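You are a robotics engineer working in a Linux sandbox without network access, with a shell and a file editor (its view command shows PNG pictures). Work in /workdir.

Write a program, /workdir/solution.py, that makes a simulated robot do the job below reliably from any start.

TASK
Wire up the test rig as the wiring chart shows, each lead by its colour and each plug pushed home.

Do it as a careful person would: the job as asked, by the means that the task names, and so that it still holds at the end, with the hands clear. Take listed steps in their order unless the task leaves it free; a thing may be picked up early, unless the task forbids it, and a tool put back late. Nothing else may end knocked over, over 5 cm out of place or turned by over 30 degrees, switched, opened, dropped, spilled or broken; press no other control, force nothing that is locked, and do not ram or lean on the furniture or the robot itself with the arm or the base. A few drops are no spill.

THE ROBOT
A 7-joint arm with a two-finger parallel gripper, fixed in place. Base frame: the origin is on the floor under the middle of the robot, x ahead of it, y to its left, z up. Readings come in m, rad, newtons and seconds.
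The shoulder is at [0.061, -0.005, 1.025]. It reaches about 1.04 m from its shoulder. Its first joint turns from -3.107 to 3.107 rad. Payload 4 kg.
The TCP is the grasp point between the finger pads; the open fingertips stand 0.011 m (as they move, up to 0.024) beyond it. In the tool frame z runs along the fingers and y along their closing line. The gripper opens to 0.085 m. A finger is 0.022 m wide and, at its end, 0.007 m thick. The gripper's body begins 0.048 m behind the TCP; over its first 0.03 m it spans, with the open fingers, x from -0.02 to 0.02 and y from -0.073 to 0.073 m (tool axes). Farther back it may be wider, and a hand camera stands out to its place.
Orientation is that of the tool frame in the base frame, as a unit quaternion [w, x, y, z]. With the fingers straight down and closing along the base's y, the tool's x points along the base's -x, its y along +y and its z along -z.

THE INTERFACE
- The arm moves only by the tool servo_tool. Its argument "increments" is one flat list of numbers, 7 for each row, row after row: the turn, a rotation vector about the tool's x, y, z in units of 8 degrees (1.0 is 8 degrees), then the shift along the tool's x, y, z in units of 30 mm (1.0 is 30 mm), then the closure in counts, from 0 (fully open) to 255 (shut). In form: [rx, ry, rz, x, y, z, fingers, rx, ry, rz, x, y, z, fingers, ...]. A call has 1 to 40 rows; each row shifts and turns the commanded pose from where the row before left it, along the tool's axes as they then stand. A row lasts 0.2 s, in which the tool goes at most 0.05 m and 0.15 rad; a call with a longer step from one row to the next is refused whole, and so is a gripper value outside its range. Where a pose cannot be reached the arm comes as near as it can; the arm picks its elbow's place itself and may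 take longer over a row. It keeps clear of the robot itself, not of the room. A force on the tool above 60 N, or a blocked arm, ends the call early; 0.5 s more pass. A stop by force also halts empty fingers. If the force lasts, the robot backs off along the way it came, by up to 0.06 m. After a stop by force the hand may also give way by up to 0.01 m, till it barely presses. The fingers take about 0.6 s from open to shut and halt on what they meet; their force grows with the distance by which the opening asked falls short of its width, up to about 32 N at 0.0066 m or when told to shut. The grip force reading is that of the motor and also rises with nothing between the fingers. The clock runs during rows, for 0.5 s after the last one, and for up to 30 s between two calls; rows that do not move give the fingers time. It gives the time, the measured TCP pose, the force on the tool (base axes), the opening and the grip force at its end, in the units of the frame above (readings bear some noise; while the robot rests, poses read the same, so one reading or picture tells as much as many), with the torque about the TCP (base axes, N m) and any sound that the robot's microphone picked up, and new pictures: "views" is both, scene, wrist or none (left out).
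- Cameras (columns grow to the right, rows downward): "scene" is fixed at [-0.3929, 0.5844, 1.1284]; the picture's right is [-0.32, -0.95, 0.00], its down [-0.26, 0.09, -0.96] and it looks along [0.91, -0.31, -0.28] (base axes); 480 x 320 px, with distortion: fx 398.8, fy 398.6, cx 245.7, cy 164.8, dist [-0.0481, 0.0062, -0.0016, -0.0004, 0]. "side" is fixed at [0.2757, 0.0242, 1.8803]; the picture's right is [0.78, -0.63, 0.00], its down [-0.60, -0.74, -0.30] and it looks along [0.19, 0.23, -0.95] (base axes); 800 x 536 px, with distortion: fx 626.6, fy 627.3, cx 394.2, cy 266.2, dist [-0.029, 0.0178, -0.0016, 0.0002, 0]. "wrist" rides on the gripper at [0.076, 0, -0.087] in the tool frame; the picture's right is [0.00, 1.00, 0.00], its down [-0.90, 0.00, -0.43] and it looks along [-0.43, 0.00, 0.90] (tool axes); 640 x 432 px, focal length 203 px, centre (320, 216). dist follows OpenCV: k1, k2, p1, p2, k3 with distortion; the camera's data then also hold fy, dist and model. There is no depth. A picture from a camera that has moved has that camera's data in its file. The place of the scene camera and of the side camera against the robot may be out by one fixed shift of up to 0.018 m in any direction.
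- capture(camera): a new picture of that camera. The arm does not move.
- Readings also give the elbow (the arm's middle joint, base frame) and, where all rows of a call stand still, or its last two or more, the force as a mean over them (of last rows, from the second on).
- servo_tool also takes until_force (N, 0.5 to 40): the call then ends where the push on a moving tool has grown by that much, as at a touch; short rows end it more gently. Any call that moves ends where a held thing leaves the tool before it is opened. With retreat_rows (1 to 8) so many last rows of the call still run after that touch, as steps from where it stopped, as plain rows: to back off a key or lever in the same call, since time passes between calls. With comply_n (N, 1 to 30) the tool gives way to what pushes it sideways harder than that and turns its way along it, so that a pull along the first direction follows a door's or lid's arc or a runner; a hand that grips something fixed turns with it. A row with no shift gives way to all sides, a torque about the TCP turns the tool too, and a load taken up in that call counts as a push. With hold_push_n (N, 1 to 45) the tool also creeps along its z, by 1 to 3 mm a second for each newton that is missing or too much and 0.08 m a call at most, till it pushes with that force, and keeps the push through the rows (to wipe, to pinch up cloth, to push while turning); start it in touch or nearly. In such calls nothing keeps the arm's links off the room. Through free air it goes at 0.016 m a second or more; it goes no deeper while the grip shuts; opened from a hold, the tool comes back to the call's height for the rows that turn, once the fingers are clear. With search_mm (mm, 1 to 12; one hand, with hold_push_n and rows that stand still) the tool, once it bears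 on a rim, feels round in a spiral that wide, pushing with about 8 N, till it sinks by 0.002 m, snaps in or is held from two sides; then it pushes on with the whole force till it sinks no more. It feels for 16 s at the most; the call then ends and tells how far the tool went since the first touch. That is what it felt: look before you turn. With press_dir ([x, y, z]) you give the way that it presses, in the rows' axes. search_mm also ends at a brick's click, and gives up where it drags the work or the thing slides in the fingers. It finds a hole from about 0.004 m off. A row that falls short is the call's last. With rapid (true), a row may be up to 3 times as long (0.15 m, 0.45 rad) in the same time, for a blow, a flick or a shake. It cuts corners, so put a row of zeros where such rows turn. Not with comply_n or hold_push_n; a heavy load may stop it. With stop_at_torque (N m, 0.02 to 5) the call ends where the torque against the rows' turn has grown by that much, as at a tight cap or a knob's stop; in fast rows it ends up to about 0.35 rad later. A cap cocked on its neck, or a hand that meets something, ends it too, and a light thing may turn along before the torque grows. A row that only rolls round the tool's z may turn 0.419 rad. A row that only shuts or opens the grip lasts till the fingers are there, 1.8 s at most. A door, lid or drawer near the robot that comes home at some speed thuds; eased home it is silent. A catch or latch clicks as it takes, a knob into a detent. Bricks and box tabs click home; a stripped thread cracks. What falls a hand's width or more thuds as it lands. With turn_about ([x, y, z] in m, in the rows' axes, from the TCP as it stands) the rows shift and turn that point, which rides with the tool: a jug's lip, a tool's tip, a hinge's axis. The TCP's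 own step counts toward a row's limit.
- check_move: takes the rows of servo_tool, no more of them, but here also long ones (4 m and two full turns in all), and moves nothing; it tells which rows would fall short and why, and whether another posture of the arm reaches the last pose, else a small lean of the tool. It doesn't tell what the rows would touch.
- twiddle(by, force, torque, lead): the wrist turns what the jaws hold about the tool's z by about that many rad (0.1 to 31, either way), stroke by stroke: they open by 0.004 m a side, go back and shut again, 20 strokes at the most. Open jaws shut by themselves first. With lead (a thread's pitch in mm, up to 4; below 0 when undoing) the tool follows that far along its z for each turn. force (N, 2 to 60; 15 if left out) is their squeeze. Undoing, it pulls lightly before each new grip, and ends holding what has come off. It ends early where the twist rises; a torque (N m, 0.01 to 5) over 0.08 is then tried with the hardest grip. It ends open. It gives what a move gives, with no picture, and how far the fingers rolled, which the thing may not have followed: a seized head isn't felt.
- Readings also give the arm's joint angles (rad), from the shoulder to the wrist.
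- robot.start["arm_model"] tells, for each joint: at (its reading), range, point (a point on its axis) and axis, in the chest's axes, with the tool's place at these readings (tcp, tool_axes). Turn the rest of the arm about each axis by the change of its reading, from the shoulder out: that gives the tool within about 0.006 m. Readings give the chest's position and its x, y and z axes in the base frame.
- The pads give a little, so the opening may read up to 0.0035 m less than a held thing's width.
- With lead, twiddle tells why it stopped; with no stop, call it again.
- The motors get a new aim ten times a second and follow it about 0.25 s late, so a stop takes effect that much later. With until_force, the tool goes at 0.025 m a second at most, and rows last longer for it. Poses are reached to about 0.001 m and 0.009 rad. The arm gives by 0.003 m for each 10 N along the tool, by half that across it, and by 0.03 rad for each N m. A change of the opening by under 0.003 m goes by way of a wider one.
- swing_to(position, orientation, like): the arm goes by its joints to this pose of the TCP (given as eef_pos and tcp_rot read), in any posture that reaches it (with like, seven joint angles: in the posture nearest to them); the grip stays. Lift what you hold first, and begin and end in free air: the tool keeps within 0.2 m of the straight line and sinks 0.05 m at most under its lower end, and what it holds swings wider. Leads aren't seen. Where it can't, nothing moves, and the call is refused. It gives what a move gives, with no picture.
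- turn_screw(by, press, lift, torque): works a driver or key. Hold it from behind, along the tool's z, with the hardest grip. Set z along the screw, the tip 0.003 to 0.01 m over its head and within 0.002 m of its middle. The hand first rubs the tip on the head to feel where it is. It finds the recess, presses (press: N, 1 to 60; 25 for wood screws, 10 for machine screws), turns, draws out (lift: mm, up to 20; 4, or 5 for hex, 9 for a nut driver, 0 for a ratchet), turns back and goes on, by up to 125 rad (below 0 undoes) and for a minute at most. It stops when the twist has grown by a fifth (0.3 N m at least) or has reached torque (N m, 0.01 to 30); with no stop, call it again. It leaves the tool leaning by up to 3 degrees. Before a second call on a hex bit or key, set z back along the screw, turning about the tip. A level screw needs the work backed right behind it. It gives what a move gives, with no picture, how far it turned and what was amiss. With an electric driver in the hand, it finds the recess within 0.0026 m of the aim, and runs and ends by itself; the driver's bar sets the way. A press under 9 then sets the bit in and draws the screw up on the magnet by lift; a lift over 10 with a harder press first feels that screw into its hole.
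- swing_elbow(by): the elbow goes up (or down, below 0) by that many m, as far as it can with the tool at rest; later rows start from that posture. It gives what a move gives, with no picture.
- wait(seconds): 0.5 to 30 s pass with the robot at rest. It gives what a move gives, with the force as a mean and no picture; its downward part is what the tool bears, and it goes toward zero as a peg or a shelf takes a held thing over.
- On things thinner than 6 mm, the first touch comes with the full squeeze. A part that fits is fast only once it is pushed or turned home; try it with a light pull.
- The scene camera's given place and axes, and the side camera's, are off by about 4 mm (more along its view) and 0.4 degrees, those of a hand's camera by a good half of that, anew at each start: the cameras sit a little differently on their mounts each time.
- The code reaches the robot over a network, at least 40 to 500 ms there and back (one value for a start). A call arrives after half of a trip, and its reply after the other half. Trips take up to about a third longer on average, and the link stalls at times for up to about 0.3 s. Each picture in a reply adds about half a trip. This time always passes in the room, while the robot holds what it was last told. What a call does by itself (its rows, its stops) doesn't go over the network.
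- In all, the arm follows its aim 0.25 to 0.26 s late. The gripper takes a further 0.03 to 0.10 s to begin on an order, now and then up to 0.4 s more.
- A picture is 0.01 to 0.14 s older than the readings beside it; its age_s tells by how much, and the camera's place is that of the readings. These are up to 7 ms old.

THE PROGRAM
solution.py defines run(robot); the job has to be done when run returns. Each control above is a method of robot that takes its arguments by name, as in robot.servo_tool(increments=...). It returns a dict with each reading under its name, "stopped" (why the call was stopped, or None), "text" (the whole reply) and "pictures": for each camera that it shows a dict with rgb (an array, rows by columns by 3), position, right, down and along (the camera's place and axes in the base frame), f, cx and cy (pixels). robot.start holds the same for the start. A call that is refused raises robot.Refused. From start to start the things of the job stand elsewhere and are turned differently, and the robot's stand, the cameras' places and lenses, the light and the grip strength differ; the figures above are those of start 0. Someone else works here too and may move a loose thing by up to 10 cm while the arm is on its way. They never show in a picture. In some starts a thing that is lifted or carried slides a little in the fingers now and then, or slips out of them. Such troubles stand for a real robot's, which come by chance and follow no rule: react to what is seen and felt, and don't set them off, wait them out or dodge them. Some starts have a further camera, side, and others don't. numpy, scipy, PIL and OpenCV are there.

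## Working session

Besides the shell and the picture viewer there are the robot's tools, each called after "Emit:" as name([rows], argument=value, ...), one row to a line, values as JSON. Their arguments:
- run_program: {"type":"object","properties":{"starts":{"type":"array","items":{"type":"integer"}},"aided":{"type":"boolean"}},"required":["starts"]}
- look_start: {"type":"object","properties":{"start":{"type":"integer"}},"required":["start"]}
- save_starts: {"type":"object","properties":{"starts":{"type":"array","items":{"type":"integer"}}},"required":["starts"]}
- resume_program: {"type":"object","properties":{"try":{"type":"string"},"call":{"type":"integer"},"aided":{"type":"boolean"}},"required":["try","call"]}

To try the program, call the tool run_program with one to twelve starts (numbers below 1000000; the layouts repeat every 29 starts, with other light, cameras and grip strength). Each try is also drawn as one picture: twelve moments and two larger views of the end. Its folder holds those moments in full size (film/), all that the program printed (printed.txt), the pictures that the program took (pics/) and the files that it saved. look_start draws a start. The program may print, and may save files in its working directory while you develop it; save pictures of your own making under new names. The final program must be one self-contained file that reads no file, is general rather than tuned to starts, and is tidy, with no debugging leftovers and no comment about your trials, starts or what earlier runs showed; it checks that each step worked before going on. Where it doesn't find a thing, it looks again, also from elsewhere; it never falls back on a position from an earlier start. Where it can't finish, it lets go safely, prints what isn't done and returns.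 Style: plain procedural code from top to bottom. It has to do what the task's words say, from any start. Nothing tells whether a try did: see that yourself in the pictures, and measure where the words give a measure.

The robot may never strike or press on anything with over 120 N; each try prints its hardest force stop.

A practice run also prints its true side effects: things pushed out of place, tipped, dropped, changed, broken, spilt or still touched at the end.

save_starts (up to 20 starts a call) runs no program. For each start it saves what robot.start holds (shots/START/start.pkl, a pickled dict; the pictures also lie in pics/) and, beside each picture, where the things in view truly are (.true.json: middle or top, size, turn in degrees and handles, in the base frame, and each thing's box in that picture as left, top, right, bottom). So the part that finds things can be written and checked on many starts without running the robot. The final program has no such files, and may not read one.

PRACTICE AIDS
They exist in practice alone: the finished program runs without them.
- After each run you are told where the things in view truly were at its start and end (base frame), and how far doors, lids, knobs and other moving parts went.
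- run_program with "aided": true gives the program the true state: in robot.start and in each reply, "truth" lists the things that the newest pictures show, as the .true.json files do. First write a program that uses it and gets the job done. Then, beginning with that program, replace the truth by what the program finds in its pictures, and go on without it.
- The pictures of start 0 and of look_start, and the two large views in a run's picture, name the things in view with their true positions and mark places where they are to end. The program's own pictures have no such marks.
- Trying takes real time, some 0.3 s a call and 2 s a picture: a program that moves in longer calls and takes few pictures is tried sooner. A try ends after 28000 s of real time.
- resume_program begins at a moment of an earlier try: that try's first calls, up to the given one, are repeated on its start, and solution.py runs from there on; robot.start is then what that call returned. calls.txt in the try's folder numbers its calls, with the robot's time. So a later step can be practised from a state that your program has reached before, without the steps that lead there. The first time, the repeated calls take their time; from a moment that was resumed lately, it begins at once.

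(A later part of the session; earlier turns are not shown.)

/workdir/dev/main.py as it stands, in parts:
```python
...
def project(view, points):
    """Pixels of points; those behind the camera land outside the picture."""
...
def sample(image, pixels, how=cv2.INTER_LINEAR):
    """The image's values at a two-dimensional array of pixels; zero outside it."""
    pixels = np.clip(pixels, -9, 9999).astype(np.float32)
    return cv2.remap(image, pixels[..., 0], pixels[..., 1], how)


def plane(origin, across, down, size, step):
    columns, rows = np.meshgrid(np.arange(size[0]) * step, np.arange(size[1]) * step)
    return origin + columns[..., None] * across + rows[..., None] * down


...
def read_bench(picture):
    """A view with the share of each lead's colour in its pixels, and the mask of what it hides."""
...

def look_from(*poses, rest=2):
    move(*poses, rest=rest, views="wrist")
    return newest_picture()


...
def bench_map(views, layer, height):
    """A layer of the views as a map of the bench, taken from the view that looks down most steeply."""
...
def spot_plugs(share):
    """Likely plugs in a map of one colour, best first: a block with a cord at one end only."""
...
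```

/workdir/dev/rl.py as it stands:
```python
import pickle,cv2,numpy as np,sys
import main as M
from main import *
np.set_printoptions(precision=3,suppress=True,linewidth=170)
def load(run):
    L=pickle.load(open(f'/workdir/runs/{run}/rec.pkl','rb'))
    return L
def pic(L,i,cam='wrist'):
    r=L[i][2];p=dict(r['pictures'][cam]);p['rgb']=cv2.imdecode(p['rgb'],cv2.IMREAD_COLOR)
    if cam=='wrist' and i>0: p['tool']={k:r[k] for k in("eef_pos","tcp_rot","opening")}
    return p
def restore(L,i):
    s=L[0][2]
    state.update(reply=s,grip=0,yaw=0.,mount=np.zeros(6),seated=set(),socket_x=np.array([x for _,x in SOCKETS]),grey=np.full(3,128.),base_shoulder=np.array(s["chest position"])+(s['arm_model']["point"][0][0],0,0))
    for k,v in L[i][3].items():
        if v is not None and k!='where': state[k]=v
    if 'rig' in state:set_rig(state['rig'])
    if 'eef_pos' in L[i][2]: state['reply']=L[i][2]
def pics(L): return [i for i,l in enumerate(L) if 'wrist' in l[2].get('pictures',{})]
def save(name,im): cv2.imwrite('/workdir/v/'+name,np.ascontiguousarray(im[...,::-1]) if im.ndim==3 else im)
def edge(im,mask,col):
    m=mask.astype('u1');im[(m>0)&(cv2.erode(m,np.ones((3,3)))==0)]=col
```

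View /workdir/v/a.png

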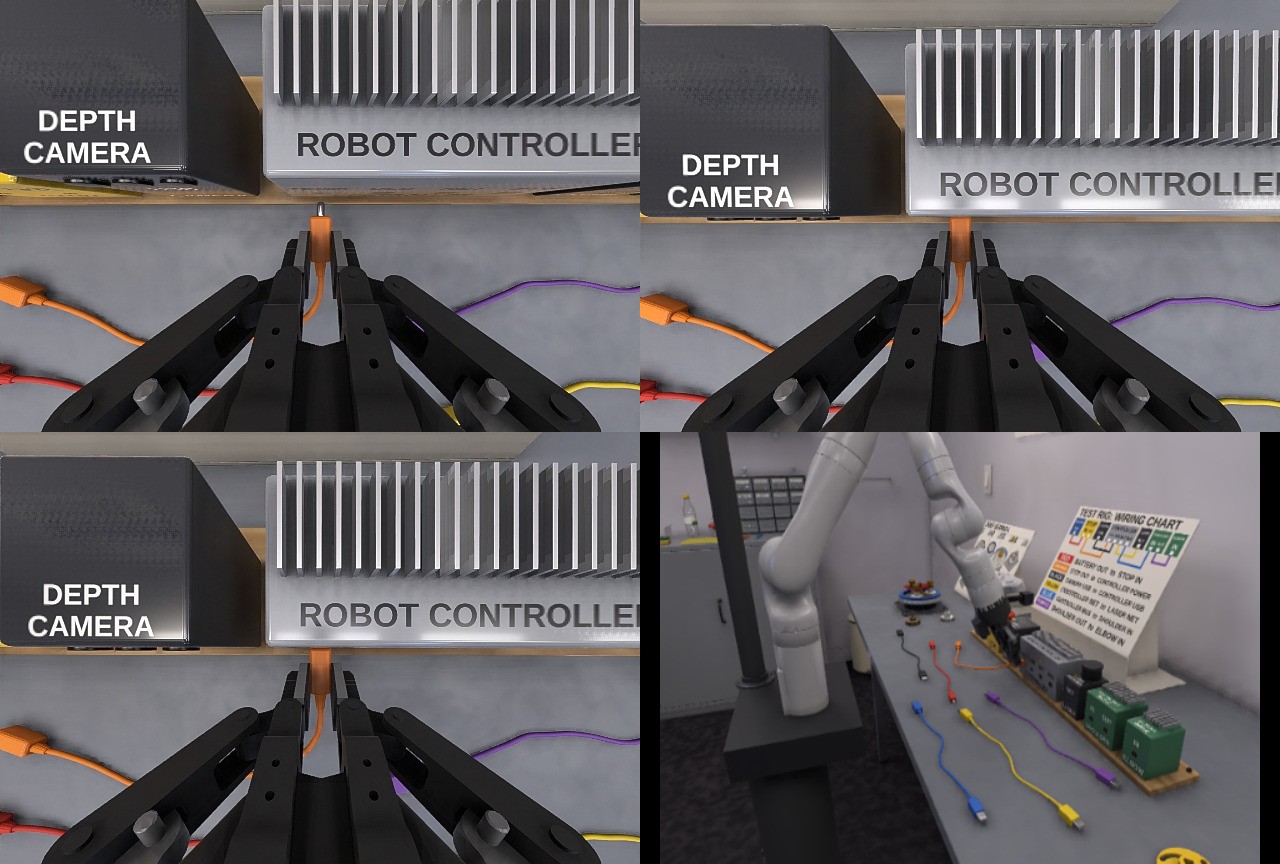

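```bash
cd /workdir/dev; cat > k1.py <<'E'
from rl import *
tiles=[]
for run in ('007_start0','007_start1','007_start26'):
    L=load(run);I=pics(L)
    ov=[i for i in I if L[i][3].get('where')==['look_from','move','servo']]
    restore(L,ov[0])
    views=[read_bench(pic(L,i)) for i in ov]
    maps,seen=bench_map(views[:2],lambda v:v['share'],0.008)
    P=spot_plugs(maps['black']);print(run,[(p['place'].round(3),round(float(p['score']),2)) for p in P])
    row=[]
    for p in P[:2]:
        vs=sorted(views,key=lambda v:np.linalg.norm(v['place']-p['place']))[:2]
        for v in vs:
            o=p['place']-p['axes'][:,0]*.045+p['axes'][:,1]*.03
            g=project(v,plane(o,p['axes'][:,0],-p['axes'][:,1],(340,240),.00025))
            row.append(np.vstack([sample(v['rgb'],g,cv2.INTER_CUBIC),np.repeat((sample(v['value'].astype('f4'),g)*160).clip(0,255).astype('u1')[...,None],3,2)])[:240])
    tiles.append(np.hstack(row+[row[0]*0]*(4-len(row))))
save('a.png',np.vstack(tiles))
E
python3 k1.py
```

```text
007_start0 [(array([-0.047, -0.207,  0.007]), 1.4), (array([ 0.69 , -0.18 ,  0.007]), 1.15), (array([-0.631, -0.094,  0.007]), 1.14), (array([-0.366, -0.222,  0.007]), 1.12), (array([-0.631, -0.142,  0.007]), 1.12), (array([-0.525, -0.029,  0.007]), 0.83)]
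007_start1 [(array([-0.364, -0.286,  0.007]), 1.39), (array([-0.055, -0.276,  0.007]), 1.32), (array([ 0.689, -0.182,  0.007]), 1.24), (array([-0.631, -0.089,  0.007]), 1.13), (array([ 0.504, -0.168,  0.007]), 1.06), (array([ 0.559, -0.177,  0.007]), 1.0), (array([ 0.621, -0.183,  0.007]), 0.88), (array([-0.525, -0.032,  0.007]), 0.84)]
007_start26 [(array([-0.09 , -0.227,  0.007]), 1.32), (array([-0.632, -0.102,  0.007]), 1.13), (array([-0.189, -0.227,  0.007]), 1.11), (array([-0.389, -0.272,  0.007]), 1.1), (array([ 0.505, -0.167,  0.007]), 1.05), (array([-0.631, -0.144,  0.007]), 1.04), (array([-0.15 , -0.235,  0.007]), 1.02), (array([ 0.558, -0.176,  0.007]), 1.01), (array([ 0.623, -0.182,  0.007]), 0.87), (array([-0.525, -0.026,  0.007]), 0.84), (array([-0.658, -0.144,  0.007]), 0.76)]
```

View /workdir/v/a.png

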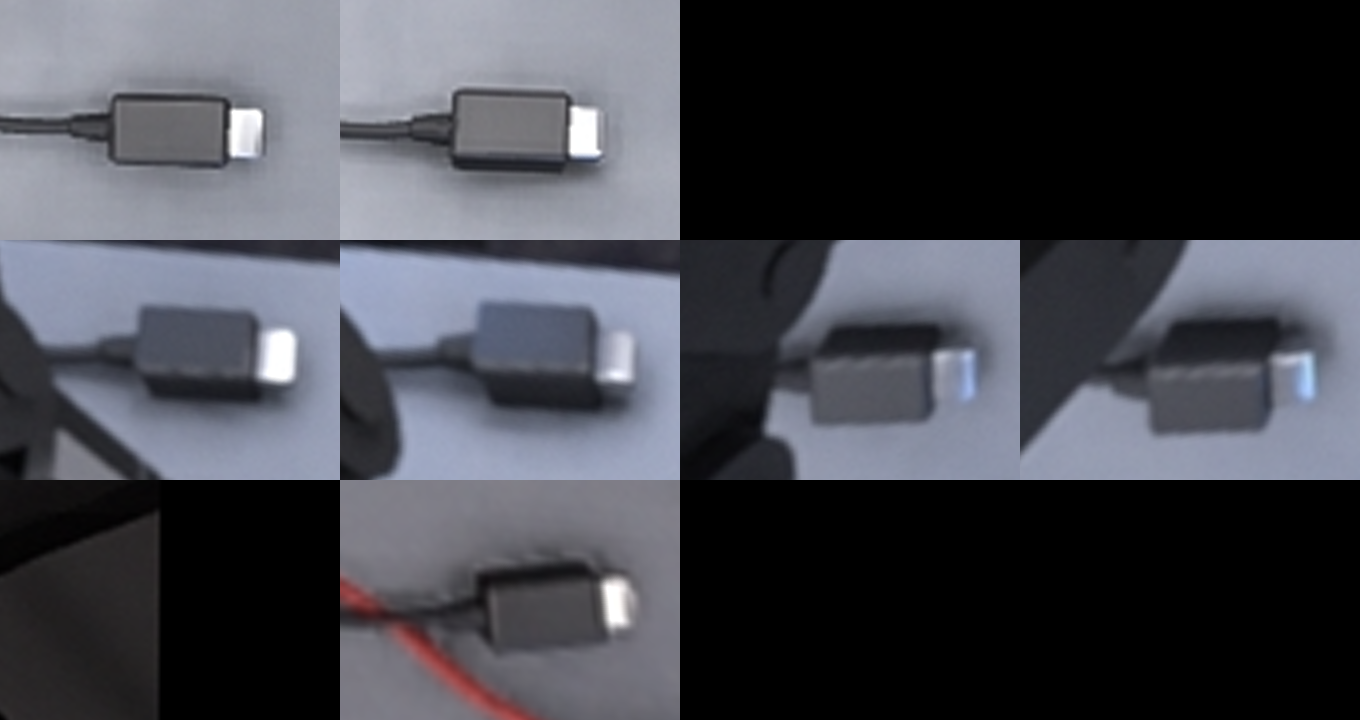

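```bash
cd /workdir/dev; cat > k2.py <<'E'
from rl import *
tiles=[]
for run in ('007_start0','007_start26'):
    L=load(run);I=pics(L)
    ov=[i for i in I if L[i][3].get('where')==['look_from','move','servo']]
    restore(L,ov[0])
    views=[read_bench(pic(L,i)) for i in ov[:2]]
    maps,seen=bench_map(views,lambda v:{**{k:v['rgb'][...,k] for k in range(3)},'b':v['share']['black']},0.008)
    im=np.stack([maps[k] for k in range(3)],-1).astype('u1');im[~seen]=(0,120,0)
    edge(im,maps['b']>.5,(0,255,255))
    tiles.append(im[::-1][40:500])
save('a.png',np.vstack(tiles))
E
python3 k2.py
```

```text
(no output)
```

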